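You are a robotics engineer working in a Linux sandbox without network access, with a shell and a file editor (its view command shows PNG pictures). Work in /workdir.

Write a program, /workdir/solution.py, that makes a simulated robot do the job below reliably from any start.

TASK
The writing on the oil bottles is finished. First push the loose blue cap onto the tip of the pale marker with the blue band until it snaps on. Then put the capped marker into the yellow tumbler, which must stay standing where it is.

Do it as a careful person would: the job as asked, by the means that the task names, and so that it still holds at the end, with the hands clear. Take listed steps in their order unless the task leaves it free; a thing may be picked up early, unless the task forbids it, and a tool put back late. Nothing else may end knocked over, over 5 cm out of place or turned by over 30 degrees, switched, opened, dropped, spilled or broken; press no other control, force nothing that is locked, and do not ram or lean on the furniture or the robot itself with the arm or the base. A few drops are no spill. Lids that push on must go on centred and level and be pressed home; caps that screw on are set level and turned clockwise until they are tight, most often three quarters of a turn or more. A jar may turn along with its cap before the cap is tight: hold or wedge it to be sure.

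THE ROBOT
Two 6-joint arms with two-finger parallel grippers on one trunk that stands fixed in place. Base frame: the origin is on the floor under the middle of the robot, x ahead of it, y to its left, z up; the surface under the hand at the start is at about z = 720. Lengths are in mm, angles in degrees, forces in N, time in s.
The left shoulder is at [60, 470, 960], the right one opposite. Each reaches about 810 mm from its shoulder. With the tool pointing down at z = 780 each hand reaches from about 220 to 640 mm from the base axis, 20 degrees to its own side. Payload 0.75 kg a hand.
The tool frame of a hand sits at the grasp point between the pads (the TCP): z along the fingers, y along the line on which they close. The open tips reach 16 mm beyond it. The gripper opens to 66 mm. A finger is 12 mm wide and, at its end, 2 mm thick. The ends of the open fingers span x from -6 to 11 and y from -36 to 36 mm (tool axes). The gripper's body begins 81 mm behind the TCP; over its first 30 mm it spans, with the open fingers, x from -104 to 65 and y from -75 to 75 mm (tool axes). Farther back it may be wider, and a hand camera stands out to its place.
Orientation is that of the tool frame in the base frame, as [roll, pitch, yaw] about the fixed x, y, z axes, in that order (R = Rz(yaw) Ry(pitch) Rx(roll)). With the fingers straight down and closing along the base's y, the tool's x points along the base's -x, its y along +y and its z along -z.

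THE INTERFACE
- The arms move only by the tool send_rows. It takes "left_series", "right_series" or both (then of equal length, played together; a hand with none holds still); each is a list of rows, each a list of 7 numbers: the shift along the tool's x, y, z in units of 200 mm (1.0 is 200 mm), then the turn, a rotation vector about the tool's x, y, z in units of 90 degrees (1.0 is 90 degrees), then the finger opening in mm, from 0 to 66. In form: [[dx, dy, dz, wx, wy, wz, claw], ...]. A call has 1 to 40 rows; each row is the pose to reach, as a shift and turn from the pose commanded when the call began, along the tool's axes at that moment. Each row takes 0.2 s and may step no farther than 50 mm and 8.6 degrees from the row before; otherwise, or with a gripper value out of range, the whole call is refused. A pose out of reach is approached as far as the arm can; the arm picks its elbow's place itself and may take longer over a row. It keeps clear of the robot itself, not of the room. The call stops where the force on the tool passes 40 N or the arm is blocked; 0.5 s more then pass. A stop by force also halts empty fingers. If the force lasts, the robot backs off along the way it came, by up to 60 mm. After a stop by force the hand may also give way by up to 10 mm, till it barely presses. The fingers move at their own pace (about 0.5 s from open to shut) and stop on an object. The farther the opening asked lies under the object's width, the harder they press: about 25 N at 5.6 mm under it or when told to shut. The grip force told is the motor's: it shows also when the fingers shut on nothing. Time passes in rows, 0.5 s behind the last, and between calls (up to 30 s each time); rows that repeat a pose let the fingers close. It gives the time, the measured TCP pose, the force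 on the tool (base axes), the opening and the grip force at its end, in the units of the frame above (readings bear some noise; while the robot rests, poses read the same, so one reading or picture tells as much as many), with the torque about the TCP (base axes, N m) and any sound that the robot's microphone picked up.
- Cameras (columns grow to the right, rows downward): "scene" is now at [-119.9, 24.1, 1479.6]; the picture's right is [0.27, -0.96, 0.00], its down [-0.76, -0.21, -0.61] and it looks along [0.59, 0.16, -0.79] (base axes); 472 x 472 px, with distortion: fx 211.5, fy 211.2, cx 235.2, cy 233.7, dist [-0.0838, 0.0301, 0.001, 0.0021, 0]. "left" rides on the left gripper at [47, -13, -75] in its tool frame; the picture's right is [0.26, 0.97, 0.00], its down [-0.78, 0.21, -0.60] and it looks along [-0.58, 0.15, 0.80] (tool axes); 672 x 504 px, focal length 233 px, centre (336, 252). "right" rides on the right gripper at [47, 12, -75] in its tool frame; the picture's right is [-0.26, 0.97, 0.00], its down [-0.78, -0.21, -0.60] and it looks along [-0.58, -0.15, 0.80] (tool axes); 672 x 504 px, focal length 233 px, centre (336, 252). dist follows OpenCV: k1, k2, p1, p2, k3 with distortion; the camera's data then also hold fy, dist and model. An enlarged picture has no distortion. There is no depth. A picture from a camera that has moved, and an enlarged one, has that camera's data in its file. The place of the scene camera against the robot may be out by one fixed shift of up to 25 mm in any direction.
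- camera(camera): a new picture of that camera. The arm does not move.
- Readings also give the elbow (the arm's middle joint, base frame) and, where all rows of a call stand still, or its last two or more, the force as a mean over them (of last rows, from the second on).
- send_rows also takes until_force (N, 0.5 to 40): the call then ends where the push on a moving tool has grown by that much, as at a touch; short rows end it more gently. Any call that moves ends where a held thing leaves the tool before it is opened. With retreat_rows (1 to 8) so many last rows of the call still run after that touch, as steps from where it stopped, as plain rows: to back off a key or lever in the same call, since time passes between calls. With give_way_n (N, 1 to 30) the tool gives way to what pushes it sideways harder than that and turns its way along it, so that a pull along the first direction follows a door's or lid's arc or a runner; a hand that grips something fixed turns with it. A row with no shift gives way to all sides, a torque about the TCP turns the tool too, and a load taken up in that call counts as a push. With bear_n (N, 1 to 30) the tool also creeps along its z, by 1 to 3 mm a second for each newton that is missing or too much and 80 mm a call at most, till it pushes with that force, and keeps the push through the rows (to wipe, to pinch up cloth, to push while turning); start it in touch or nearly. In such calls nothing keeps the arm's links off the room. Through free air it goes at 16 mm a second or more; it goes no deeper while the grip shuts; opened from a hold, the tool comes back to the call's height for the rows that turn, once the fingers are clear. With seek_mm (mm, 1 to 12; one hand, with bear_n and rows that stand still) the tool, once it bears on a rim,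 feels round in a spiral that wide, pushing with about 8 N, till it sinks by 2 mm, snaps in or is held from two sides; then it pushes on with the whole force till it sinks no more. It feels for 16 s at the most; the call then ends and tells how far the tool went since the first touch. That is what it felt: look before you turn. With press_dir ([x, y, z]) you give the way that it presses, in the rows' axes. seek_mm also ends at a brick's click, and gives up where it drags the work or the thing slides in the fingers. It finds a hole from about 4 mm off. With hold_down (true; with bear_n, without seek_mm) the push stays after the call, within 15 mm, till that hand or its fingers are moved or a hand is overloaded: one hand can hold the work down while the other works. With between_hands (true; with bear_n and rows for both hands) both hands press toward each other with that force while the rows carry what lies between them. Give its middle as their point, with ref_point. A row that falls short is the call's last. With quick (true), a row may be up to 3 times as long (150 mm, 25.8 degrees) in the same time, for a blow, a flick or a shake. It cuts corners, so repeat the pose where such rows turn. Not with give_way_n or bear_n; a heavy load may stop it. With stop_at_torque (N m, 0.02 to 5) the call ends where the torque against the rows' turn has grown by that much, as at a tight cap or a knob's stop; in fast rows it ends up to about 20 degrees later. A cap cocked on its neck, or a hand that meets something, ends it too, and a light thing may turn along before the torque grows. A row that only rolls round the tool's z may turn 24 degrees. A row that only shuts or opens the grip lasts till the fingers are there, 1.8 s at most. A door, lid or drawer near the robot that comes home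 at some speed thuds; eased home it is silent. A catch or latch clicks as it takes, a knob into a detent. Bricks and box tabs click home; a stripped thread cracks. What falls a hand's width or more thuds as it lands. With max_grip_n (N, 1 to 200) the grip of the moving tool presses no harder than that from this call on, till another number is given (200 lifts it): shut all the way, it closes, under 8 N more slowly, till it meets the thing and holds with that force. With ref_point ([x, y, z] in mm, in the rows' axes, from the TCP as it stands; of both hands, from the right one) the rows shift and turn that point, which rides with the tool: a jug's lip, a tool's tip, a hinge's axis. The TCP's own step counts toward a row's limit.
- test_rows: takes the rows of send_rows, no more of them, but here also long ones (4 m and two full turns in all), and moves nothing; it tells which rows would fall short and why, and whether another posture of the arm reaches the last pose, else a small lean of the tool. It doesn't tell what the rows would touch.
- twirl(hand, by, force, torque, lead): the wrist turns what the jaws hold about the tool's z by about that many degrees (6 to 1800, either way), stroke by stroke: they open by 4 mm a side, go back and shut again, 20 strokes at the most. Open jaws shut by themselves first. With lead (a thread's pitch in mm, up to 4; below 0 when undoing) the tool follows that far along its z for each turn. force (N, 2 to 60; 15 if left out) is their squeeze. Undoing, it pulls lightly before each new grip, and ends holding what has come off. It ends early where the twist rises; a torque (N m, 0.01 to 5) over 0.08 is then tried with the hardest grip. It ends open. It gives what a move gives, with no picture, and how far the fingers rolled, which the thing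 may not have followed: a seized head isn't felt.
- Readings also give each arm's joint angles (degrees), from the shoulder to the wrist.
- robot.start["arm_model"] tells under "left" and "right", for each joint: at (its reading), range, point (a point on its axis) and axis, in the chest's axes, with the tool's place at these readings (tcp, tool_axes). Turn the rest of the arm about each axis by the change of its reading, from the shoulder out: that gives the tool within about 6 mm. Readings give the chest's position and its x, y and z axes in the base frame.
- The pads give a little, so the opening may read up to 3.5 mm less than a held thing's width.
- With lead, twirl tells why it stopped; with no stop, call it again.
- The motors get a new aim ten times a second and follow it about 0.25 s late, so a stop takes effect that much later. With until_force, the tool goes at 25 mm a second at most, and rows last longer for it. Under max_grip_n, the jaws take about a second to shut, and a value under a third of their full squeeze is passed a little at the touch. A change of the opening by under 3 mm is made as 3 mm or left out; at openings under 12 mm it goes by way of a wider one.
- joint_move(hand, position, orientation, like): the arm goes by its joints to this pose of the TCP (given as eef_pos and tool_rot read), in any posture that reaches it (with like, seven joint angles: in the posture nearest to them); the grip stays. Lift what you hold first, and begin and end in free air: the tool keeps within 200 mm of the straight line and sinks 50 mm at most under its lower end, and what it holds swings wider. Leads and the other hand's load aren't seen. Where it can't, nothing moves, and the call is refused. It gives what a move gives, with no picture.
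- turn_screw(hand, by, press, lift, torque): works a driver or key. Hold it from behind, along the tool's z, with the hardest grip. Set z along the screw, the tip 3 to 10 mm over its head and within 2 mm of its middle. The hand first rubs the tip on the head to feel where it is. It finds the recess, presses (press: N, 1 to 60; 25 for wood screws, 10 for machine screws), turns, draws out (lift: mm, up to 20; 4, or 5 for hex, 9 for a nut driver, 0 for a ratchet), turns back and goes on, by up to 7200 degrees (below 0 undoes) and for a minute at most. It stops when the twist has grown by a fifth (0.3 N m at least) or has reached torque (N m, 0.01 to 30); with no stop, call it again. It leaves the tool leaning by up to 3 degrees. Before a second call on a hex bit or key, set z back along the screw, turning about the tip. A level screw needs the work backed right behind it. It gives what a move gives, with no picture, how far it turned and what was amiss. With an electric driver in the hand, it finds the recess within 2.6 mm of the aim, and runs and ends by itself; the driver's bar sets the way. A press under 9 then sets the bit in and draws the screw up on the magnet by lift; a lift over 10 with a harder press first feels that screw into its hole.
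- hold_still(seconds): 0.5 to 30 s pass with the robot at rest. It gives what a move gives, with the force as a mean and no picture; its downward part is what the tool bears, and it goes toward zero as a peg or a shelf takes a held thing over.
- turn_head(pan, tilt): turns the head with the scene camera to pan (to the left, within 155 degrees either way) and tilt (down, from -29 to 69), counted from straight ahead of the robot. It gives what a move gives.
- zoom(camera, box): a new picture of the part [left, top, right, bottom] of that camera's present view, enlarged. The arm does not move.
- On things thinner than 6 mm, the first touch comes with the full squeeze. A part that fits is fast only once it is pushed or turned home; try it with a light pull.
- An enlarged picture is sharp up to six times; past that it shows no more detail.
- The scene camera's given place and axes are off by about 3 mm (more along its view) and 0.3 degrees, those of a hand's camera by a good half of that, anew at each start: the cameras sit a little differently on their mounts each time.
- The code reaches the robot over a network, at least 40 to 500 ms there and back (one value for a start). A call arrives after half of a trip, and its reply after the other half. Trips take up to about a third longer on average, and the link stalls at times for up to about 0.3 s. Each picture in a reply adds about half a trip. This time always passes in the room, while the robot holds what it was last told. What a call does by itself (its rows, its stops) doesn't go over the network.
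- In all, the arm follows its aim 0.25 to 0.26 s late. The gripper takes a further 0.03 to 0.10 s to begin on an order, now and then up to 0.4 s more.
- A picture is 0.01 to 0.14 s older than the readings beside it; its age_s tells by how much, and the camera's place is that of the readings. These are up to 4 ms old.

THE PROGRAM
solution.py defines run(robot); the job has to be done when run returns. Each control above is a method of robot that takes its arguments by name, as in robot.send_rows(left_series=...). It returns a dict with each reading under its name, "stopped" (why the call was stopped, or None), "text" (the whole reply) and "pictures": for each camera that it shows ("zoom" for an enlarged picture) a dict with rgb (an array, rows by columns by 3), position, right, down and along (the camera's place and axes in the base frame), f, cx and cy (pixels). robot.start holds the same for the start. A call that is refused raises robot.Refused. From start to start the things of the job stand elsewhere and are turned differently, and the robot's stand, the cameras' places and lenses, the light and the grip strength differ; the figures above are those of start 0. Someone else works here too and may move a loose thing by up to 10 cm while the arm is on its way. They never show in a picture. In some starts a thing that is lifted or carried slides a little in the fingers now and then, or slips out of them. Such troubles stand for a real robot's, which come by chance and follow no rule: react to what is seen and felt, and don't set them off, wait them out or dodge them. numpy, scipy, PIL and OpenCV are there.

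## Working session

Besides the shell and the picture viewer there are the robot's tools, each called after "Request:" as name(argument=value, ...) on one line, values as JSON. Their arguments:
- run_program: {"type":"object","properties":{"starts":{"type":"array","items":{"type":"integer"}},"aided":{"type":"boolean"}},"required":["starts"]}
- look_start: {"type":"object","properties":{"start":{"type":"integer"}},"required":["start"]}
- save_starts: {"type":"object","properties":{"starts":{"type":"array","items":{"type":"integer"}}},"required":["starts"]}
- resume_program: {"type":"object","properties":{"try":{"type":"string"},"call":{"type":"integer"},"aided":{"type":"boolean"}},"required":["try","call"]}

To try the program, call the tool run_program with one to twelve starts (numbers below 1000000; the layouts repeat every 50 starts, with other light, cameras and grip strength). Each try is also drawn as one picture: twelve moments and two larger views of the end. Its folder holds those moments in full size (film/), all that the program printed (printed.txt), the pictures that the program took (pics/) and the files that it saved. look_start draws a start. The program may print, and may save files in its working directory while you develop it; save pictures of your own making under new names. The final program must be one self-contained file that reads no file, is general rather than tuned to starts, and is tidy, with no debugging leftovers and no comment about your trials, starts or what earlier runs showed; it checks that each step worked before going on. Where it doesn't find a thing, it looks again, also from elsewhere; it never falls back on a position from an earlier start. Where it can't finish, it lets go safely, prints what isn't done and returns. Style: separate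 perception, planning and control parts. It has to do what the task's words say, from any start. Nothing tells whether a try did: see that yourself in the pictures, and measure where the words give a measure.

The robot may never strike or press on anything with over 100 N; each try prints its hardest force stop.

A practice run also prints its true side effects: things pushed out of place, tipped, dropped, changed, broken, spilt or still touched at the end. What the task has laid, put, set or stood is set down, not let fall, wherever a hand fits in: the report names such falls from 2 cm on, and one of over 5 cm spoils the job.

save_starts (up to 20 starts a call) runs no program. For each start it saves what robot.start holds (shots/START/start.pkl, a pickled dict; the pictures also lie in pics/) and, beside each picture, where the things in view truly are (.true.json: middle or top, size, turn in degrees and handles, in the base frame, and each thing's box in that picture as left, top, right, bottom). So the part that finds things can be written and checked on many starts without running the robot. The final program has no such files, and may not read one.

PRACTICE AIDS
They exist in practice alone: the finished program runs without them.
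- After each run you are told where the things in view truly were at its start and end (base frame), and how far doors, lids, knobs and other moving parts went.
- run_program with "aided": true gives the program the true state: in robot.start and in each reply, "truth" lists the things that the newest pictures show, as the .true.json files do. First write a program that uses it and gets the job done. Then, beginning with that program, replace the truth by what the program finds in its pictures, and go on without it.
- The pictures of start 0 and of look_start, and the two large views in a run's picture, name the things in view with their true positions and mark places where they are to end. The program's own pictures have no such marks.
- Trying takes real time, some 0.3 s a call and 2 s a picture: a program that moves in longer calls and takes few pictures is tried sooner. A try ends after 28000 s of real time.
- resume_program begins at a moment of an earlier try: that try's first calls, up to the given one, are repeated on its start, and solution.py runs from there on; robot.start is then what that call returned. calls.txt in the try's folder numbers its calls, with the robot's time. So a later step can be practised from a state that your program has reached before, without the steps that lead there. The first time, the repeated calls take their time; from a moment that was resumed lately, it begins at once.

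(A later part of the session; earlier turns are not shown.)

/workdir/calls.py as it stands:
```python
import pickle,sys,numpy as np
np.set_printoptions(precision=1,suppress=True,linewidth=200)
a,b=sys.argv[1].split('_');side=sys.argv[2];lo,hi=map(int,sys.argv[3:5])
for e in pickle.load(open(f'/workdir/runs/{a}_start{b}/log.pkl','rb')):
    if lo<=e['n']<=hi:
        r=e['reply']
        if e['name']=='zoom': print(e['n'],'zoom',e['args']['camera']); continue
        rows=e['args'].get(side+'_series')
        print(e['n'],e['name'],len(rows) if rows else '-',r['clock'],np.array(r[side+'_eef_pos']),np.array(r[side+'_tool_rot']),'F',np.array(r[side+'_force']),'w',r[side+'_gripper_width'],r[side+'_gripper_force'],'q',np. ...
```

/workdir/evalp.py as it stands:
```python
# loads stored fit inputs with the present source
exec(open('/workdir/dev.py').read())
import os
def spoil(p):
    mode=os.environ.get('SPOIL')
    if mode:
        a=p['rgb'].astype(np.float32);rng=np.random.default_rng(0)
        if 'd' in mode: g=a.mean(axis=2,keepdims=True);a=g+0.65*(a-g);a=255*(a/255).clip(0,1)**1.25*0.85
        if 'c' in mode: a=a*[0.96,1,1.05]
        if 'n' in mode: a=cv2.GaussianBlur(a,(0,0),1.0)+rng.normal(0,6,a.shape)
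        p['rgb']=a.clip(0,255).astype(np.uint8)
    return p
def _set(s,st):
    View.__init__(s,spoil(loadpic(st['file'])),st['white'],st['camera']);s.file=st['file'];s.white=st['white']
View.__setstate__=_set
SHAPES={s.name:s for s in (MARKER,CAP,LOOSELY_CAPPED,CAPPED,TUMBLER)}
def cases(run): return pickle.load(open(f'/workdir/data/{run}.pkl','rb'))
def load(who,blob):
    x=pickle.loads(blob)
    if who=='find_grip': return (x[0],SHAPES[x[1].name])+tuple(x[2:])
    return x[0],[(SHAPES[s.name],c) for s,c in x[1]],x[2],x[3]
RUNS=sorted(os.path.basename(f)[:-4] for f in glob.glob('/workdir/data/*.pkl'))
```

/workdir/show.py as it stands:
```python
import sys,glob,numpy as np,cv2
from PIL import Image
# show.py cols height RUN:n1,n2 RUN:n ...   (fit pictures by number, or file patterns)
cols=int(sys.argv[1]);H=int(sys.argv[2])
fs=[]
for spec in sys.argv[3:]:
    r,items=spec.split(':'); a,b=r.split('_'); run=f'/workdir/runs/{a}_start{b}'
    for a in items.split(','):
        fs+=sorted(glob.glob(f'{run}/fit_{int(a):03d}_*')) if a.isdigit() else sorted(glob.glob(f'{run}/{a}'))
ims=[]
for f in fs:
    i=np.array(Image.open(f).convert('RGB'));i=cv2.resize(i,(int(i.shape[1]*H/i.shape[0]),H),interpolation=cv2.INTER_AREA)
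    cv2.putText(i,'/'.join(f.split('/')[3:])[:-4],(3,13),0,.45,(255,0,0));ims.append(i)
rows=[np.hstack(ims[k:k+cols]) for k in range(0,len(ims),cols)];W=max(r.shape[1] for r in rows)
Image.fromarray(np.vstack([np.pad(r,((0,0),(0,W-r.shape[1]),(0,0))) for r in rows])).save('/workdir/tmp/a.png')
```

View /workdir/tmp/a.png

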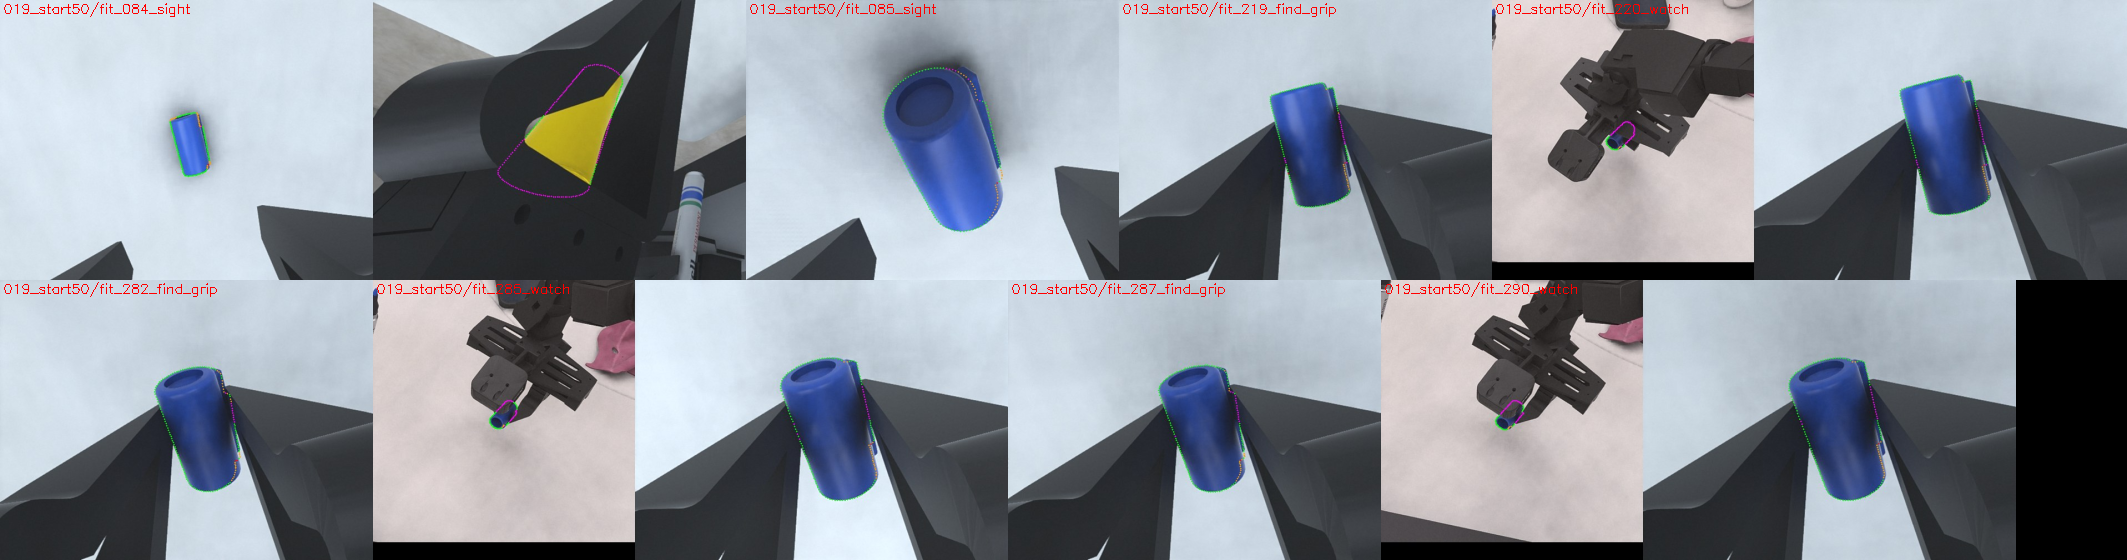

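```bash
cd /workdir && awk '/fit 16 /{p=1} p' runs/019_start60/debug.txt | grep -v "offsets\|rear\|ends" | cut -c1-260 | head -60; python show.py 3 300 019_60:25,26,27,28,31,35 019_53:14,15,16
```

```text
  fit 16 watch ['marker', 'cap'] agree [[68, 78], [117, 64], [14, 98]] differ [[15, 3], [21, 22], [36, 10]]
  mouth [-0.4  0.8 -9.6] tilt [-0.1 -0.4]
  fit 17 watch ['loosely capped marker'] agree [[110], [176], [118]] differ [[10], [35], [10]]
   F 6 [ 0.1  0.   0.   0.  -0.   0. ] [7.1, 7.6, 8.7] [-0.1, 1.0, 0.8]
   F 9 [ 0.2 -0.   0.1  0.   0.1  0. ] [3.1, 2.1, 10.0] [-0.8, 0.8, 0.0]
   F 12 [ 0.2 -0.   0.2 -0.1  0.  -0.1] [2.2, 0.1, 11.0] [0.4, 0.7, 1.1]
   F 15 [ 0.2 -0.3  0.3 -0.  -0.   0.2] [1.9, -0.4, 14.1] [0.1, 1.1, 0.7]
   F 18 [ 0.2 -0.4  0.4  0.  -0.   0. ] [0.0, 0.6, 17.2] [0.0, 1.4, 1.1]
   F 21 [ 0.3 -0.4  0.5  0.  -0.   0. ] [0.7, -2.1, 21.1] [-0.3, 1.2, 0.6]
   >> 72 send_rows None ['heard: snap']
   F 24 [ 0.6 -1.1  1.4  0.1  0.  -0.1] [0.7, -3.2, 21.7] [0.4, 0.6, 0.6]
   F 27 [ 0.8 -1.2  1.5  0.1  0.1 -0.1] [2.4, -0.1, 26.8] [-0.6, 1.2, 0.6]
   F 30 [ 0.7 -1.3  1.6  0.1  0.2 -0.1] [10.0, 6.3, 35.4] [-0.2, 1.2, 0.5]
   >> 75 send_rows stopped in row 2 (right hand): the force on the tool passed its limit at 40 N (the readings are from after the stop); the commanded pose is now the measured one []
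Trouble: the right hand was stopped: stopped in row 2 (right hand): the force on the tool passed its limit at 40 N (the readings are from after the stop); the commanded pose is now the measured one
  fit 18 find_grip ['loosely capped marker'] agree [[172]] differ [[32]]
  fit 19 find_grip ['marker'] agree [[102]] differ [[43]]
  grip left [ 0.4  0.6  0.   0.5 -0.3  0.9] [-52.6   0.2  11.2] [57.3  0.2 -0.7] 16.4
  fit 20 confirm ['tumbler'] agree [[125]] differ [[1]]
survey 25 {'tumbler': array([436.4, 215.4, 790.6])}
  fit 21 find_grip ['loosely capped marker'] agree [[182]] differ [[18]]
  fit 22 find_grip ['marker'] agree [[105]] differ [[46]]
  grip left [-0.6 -0.4 -0.  -0.3  0.3 -7.8] [-52.7  -0.1  10.5] [57.3  0.4 -0.3] 16.4
stand [353.  -85.6 720. ] [ -0.    8.  -56.7]
  fit 23 watch ['loosely capped marker'] agree [[111], [176]] differ [[9], [20]]
  fit 24 watch ['loosely capped marker'] agree [[109], [170], [121]] differ [[7], [36], [21]]
   F 6 [ 0.1  0.1  0.1 -0.1  0.  -0. ] [6.9, 9.1, 8.5] [0.4, -0.5, 0.1]
   F 9 [ 0.2  0.   0.2 -0.1  0.   0. ] [5.0, 7.7, 8.6] [0.9, -1.0, -0.3]
   F 12 [ 0.3  0.   0.2 -0.1  0.1  0. ] [5.2, 5.4, 13.2] [0.3, -0.1, 0.2]
   F 15 [ 0.5 -0.   0.3 -0.1  0.1  0.1] [2.4, 0.7, 12.9] [0.2, -1.3, 0.5]
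   F 18 [ 0.5 -0.1  0.3 -0.2  0.2  0. ] [6.3, 7.8, 20.0] [0.6, -0.6, 0.1]
   F 21 [ 0.6 -0.1  0.5 -0.3  0.1  0. ] [8.1, 8.9, 22.8] [0.7, -0.3, -0.8]
   F 24 [ 0.7 -0.4  0.6 -0.3  0.1  0. ] [3.1, 1.0, 23.2] [0.5, -1.4, 0.9]
   F 27 [ 0.9 -0.5  0.5 -0.2  0.1  0. ] [1.5, 1.3, 27.9] [0.4, -1.5, -0.5]
   F 30 [ 1.2 -0.9  0.7 -0.2  0.2 -0.1] [2.7, 2.3, 29.4] [0.2, -1.3, -1.0]
   >> 107 send_rows stopped in row 2 (right hand): the force on the tool passed its limit at 40 N (the readings are from after the stop); the commanded pose is now the measured one []
Trouble: the right hand was stopped: stopped in row 2 (right hand): the force on the tool passed its limit at 40 N (the readings are from after the stop); the commanded pose is now the measured one
  fit 25 confirm ['tumbler'] agree [[128]] differ [[8]]
survey 25 {'tumbler': array([436.4, 215.3, 790.6])}
  fit 26 find_grip ['loosely capped marker'] agree [[188]] differ [[13]]
  fit 27 find_grip ['marker'] agree [[103]] differ [[66]]
  fit 28 find_grip ['marker'] agree [[105]] differ [[7]]
Trouble: the cap is not on the marker
  fit 29 confirm ['tumbler'] agree [[122]] differ [[16]]
survey 25 {'tumbler': array([436.5, 215.4, 790.6]), 'cap': array([372.3,  -1.8, 729.5])}
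fetch cap cost inf
  move cost 0.5 left
  move cost 0.4 right
  fit 30 confirm ['tumbler'] agree [[138]] differ [[13]]
  fit 31 confirm ['cap'] agree [[0]] differ [[85]]
Trouble: the cap is not where it was
  fit 32 confirm ['tumbler'] agree [[136]] differ [[15]]
  fit 33 find_grip ['marker'] agree [[104]] differ [[67]]
  fit 34 find_grip ['marker'] agree [[106]] differ [[6]]
  grip left [ 1.7  1.6  0.2  0.9 -0.9 -0.1] [-52.5   0.9  13.4] [57.3 -0.1 -1.8] 16.4
  fit 35 watch ['marker'] agree [[10], [106]] differ [[42], [7]]
survey 25 {'tumbler': array([436.5, 215.2, 790.6]), 'marker': array([361.7,  48.7, 729. ]), 'cap': array([328.2,   2.3, 729.5])}
fetch cap cost inf
  move cost inf left
  move cost inf right
```

View /workdir/tmp/a.png

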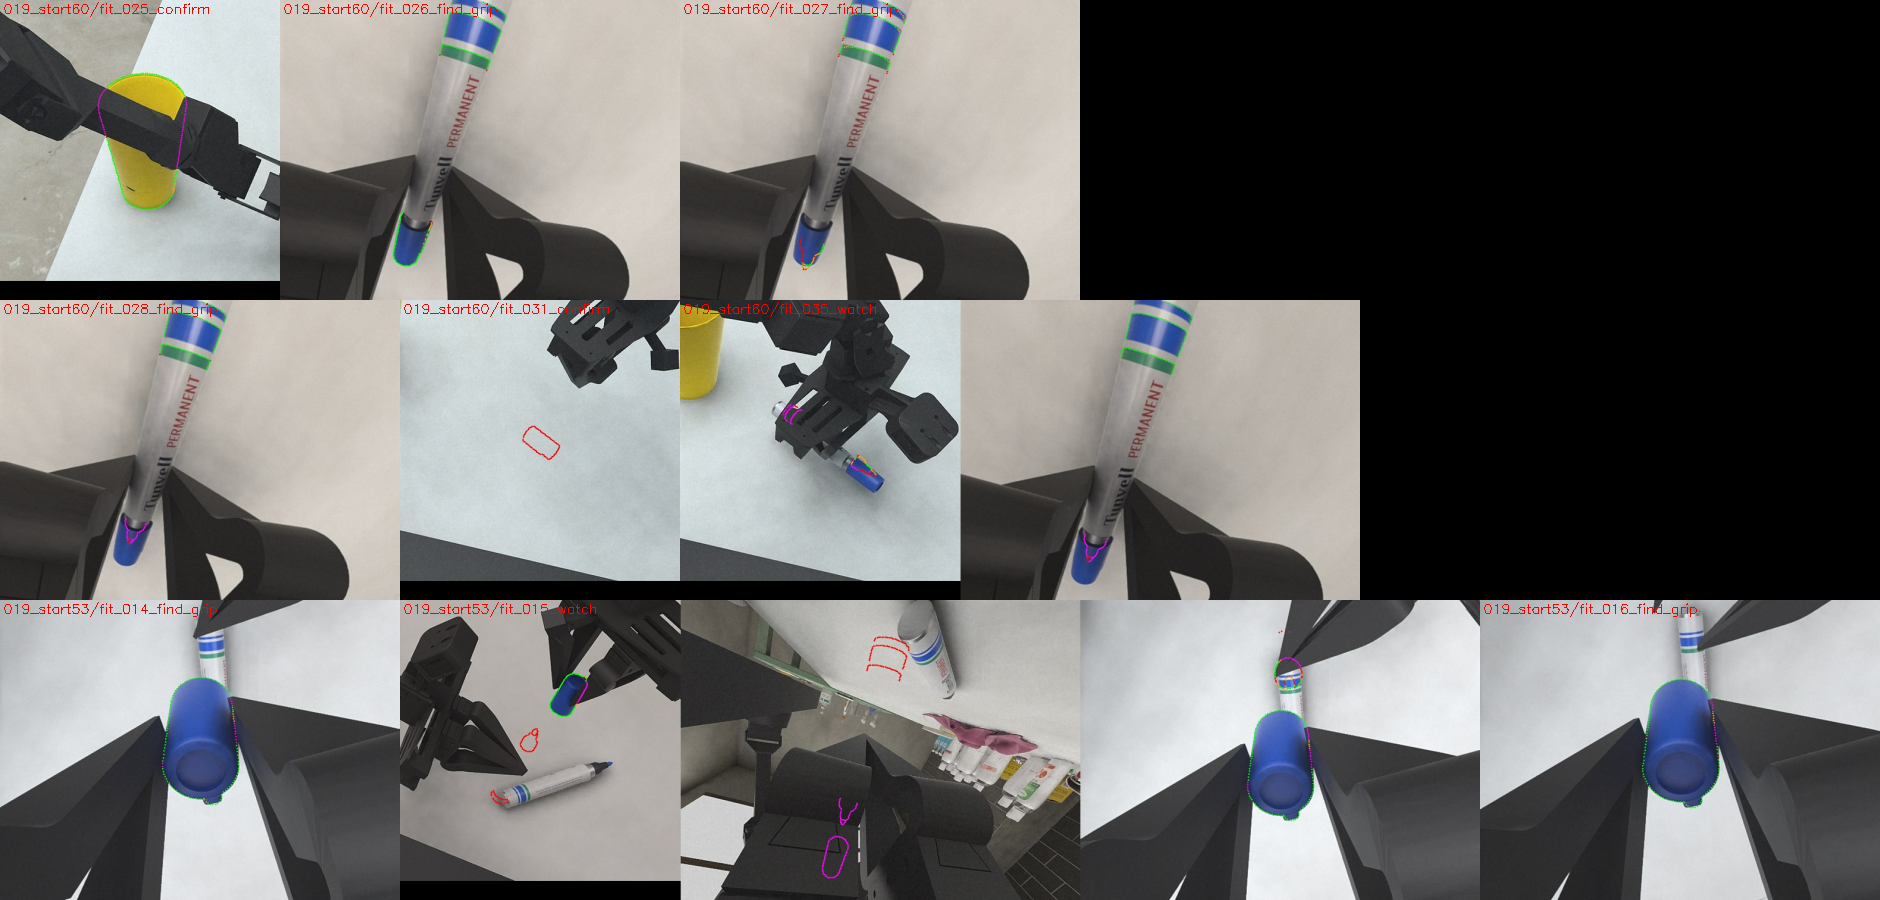

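```bash
cd /workdir && python calls.py 019_61 right 58 64; python calls.py 019_60 left 73 78; python show.py 4 280 019_54:17,20,21,25,26,27,28,29; awk '/fit 17 /{p=1} p' runs/019_start54/debug.txt | grep -v "offsets\|rear\|ends" | cut -c1-200 | head -30; cat tmp/e22.py; cat dev.py; ls shots data | head -60 | tr '\n' ' '
```

```text
58 send_rows - 87.0 [ 435.9 -168.2  870.7] [-176.9   -2.5   87.4] F [-0.2  0.5 -0.3] w 18.5 32.7 q [ 37.1  31.5  81.    4.3  68.4 128. ] 
59 send_rows - 88.6 [ 435.9 -168.2  870.7] [-176.9   -2.5   87.4] F [ 0.1  0.  -1.4] w 18.5 32.2 q [ 37.1  31.5  81.    4.3  68.4 128. ] 
60 send_rows - 90.8 [ 435.9 -168.2  870.8] [-176.9   -2.5   87.4] F [-0.2 -0.1  0. ] w 18.5 32.0 q [ 37.1  31.5  81.    4.3  68.4 128. ] stopped in row 6 (left hand): the held thing left 
61 hold_still - 92.0 [ 435.9 -168.1  870.8] [-176.9   -2.5   87.4] F [ 1.4  0.3 -0.1] w 18.5 32.4 q [ 37.1  31.5  81.    4.3  68.4 128. ] 
62 hold_still - 93.3 [ 435.9 -168.1  870.8] [-176.9   -2.5   87.4] F [ 0.1 -0.1 -0.2] w 18.5 32.4 q [ 37.1  31.5  81.    4.3  68.4 128. ] 
63 send_rows - 94.9 [ 435.9 -168.1  870.9] [-176.9   -2.5   87.4] F [ 0.4  0.1 -0.2] w 18.5 32.1 q [ 37.1  31.5  81.    4.3  68.4 128. ] 
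64 send_rows - 96.8 [ 435.9 -168.1  870.9] [-176.9   -2.5   87.4] F [ 0.4 -0.5 -0.3] w 18.5 32.1 q [ 37.1  31.5  81.    4.3  68.4 128. ] 
73 send_rows - 93.5 [372.9 -71.3 806.8] [168.5  83.8  81.7] F [-0.6  1.2  0.6] w 16.4 28.4 q [  48.7   57.    87.9  133.5   57.5 -156.5] 
74 send_rows - 94.6 [372.9 -71.3 806.7] [168.3  83.8  81.5] F [-0.2  1.2  0.5] w 16.4 27.8 q [  48.7   57.    87.9  133.5   57.5 -156.5] 
75 send_rows - 96.2 [372.9 -71.2 806.9] [169.7  83.9  83. ] F [-0.4  1.8  0.3] w 16.4 27.7 q [  48.7   57.    87.9  133.5   57.5 -156.3] stopped in row 2 (right hand): the force on the to
76 hold_still - 97.3 [372.9 -71.3 806.9] [169.7  83.9  83. ] F [-0.3  0.5  0.7] w 16.4 28.2 q [  48.7   57.    87.9  133.5   57.5 -156.3] 
77 send_rows - 98.8 [372.9 -71.3 806.9] [169.7  83.9  83. ] F [-0.2  0.5  0.2] w 16.4 28.1 q [  48.7   57.    87.9  133.5   57.5 -156.3] 
78 send_rows - 100.9 [372.9 -71.3 806.9] [169.7  83.9  83. ] F [-0.8  0.7  0.7] w 16.4 27.8 q [  48.7   57.    87.9  133.5   57.5 -156.3] 
  fit 17 watch ['loosely capped marker'] agree [[0], [2], [0]] differ [[75], [108], [142]]
Trouble: the loosely capped marker is not seen where it should be
  fit 18 confirm ['tumbler'] agree [[176]] differ [[13]]
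survey 25 {'tumbler': array([524. , 132.5, 790.7]), 'loosely capped marker': array([ 306.3, -129.2,  729.3])}
fetch loosely capped marker cost inf
  move cost inf left
  move cost 0.0 right
  fit 19 confirm ['tumbler'] agree [[189]] differ [[11]]
  fit 20 confirm ['loosely capped marker'] agree [[85]] differ [[49]]
  fit 21 sight ['loosely capped marker', 'tumbler'] agree [[101, 0], [0, 36]] differ [[96, 0], [0, 22]]
  fit 22 sight ['loosely capped marker'] agree [[127]] differ [[101]]
  at [-0.8  0.1 -1.1 -0.  -0.2  0. ] 29.6
  fit 23 find_grip ['loosely capped marker'] agree [[34]] differ [[207]]
  fit 24 find_grip ['loosely capped marker'] agree [[17]] differ [[178]]
  fit 25 find_grip ['loosely capped marker'] agree [[41]] differ [[159]]
  fit 26 find_grip ['loosely capped marker'] agree [[18]] differ [[165]]
  fit 27 find_grip ['loosely capped marker'] agree [[22]] differ [[166]]
  fit 28 find_grip ['marker'] agree [[11]] differ [[172]]
  fit 29 find_grip ['marker'] agree [[59]] differ [[35]]
Trouble: the cap is not on the marker
  fit 30 confirm ['tumbler'] agree [[189]] differ [[11]]
survey 25 {'tumbler': array([524. , 132.5, 790.7]), 'cap': array([ 258.2, -161.8,  729.5])}
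  fit 31 find_grip ['marker'] agree [[60]] differ [[129]]
  fit 32 find_grip ['marker'] agree [[52]] differ [[39]]
  fit 33 find_grip ['marker'] agree [[95]] differ [[41]]
  grip right [  3.9  -1.   21.8  -1.8 -11.4  -0.2] [40.9  1.1  4.8] [-56.1  -1.9  11.6] 16.3
  fit 34 find_grip ['marker'] agree [[173]] differ [[0]]
  grip right [-4.9  0.5  1.2  0.7 10.6  0.2] [40.7  0.5  9.8] [-57.3  -1.    1.1] 16.3
  fit 35 find_grip ['marker'] agree [[170]] differ [[3]]
  grip right [-0.   0.   0.   0.1  0.   0.1] [40.7  0.4  9.8] [-57.3  -0.9   1. ] 16.3
# e22.py TAG : all recorded fits with the present source -> tmp/TAG.pkl
exec(open('/workdir/evalp.py').read())
from multiprocessing import Pool
def one(run):
    out={}
    for k,(who,b) in enumerate(cases(run)):
        x=load(who,b)
        if who=='find_grip':
            r=find_grip(*x);out[run,k+1]=(who,x[1].name,r[0],[x[2]@r[1]],None)
        else:
            q=fit(x[0],x[1],*x[2],**x[3])
            out[run,k+1]=(who,x[1][0][0].name,q.share(0),[c.pose for s,c in x[1]]+[v.camera.pose for v in x[0]],(q.agree,q.differ))
    return out
if __name__=='__main__':
    runs=[r for r in RUNS if r>='015']
    res={}
    for o in Pool(2).map(one,runs,1): res.update(o)
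    pickle.dump(res,open(f'/workdir/tmp/{sys.argv[1]}.pkl','wb'))
import pickle,json,glob,sys
from PIL import Image
for f in ['a_geometry','b_perception','c_planning','d_control']: exec(open(f'/workdir/src/{f}.py').read())
np.set_printoptions(precision=2,suppress=True,linewidth=250)
def loadpic(n):
    p={k:(np.array(v) if isinstance(v,list) else v) for k,v in json.load(open(n+'.json')).items()};p['rgb']=np.array(Image.open(n+'.png').convert('RGB'));return p
def draw(view,things,up=1,reach=1.5):
    im=cv2.resize(view.rgb,None,fx=up,fy=up,interpolation=cv2.INTER_CUBIC)
    for e in outline(view,things):
        match_edge(view,e,reach)
        for p,o,f,h in zip(e.pixels,e.offsets,e.found,e.hidden):
            c=(0,255,0) if f and abs(o)<0.8+0.3*e.scale else (255,160,0) if f else (255,0,255) if h else (255,0,0)
            cv2.circle(im,tuple(np.floor(p*up).astype(int)),1,c,-1)
    return im
def sheet(ims,cols,name='/workdir/tmp/a.png',size=None):
    if size: ims=[cv2.resize(i,(int(i.shape[1]*size/i.shape[0]),size),interpolation=cv2.INTER_AREA) for i in ims]
    H=max(i.shape[0] for i in ims);W=max(i.shape[1] for i in ims)
    out=np.zeros((H*((len(ims)+cols-1)//cols),W*cols,3),np.uint8)
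    for k,i in enumerate(ims): out[k//cols*H:k//cols*H+i.shape[0],k%cols*W:k%cols*W+i.shape[1]]=i
    Image.fromarray(out).save(name)
data: 014_start11.pkl 014_start13.pkl 014_start14.pkl 014_start15.pkl 014_start16.pkl 014_start17.pkl 014_start18.pkl 014_start19.pkl 014_start3.pkl 014_start5.pkl 014_start6.pkl 014_start8.pkl 015_start0.pkl 015_start1.pkl 015_start14.pkl 015_start15.pkl 015_start16.pkl 015_start18.pkl 015_start2.pkl 015_start3.pkl 015_start4.pkl 015_start69.pkl 015_start8.pkl 015_start9.pkl 016_start0.pkl 016_start3.pkl 016_start4.pkl 016_start8.pkl 017_start50.pkl 017_start51.pkl 017_start52.pkl 017_start53.pkl 017_start54.pkl 017_start55.pkl 017_start56.pkl 017_start57.pkl 017_start58.pkl 017_start59.pkl 017_start60.pkl 017_start61.pkl  shots: 0 1 10 11 12 13 14 15 16 17 18 19 2 3 4 5 6 
```

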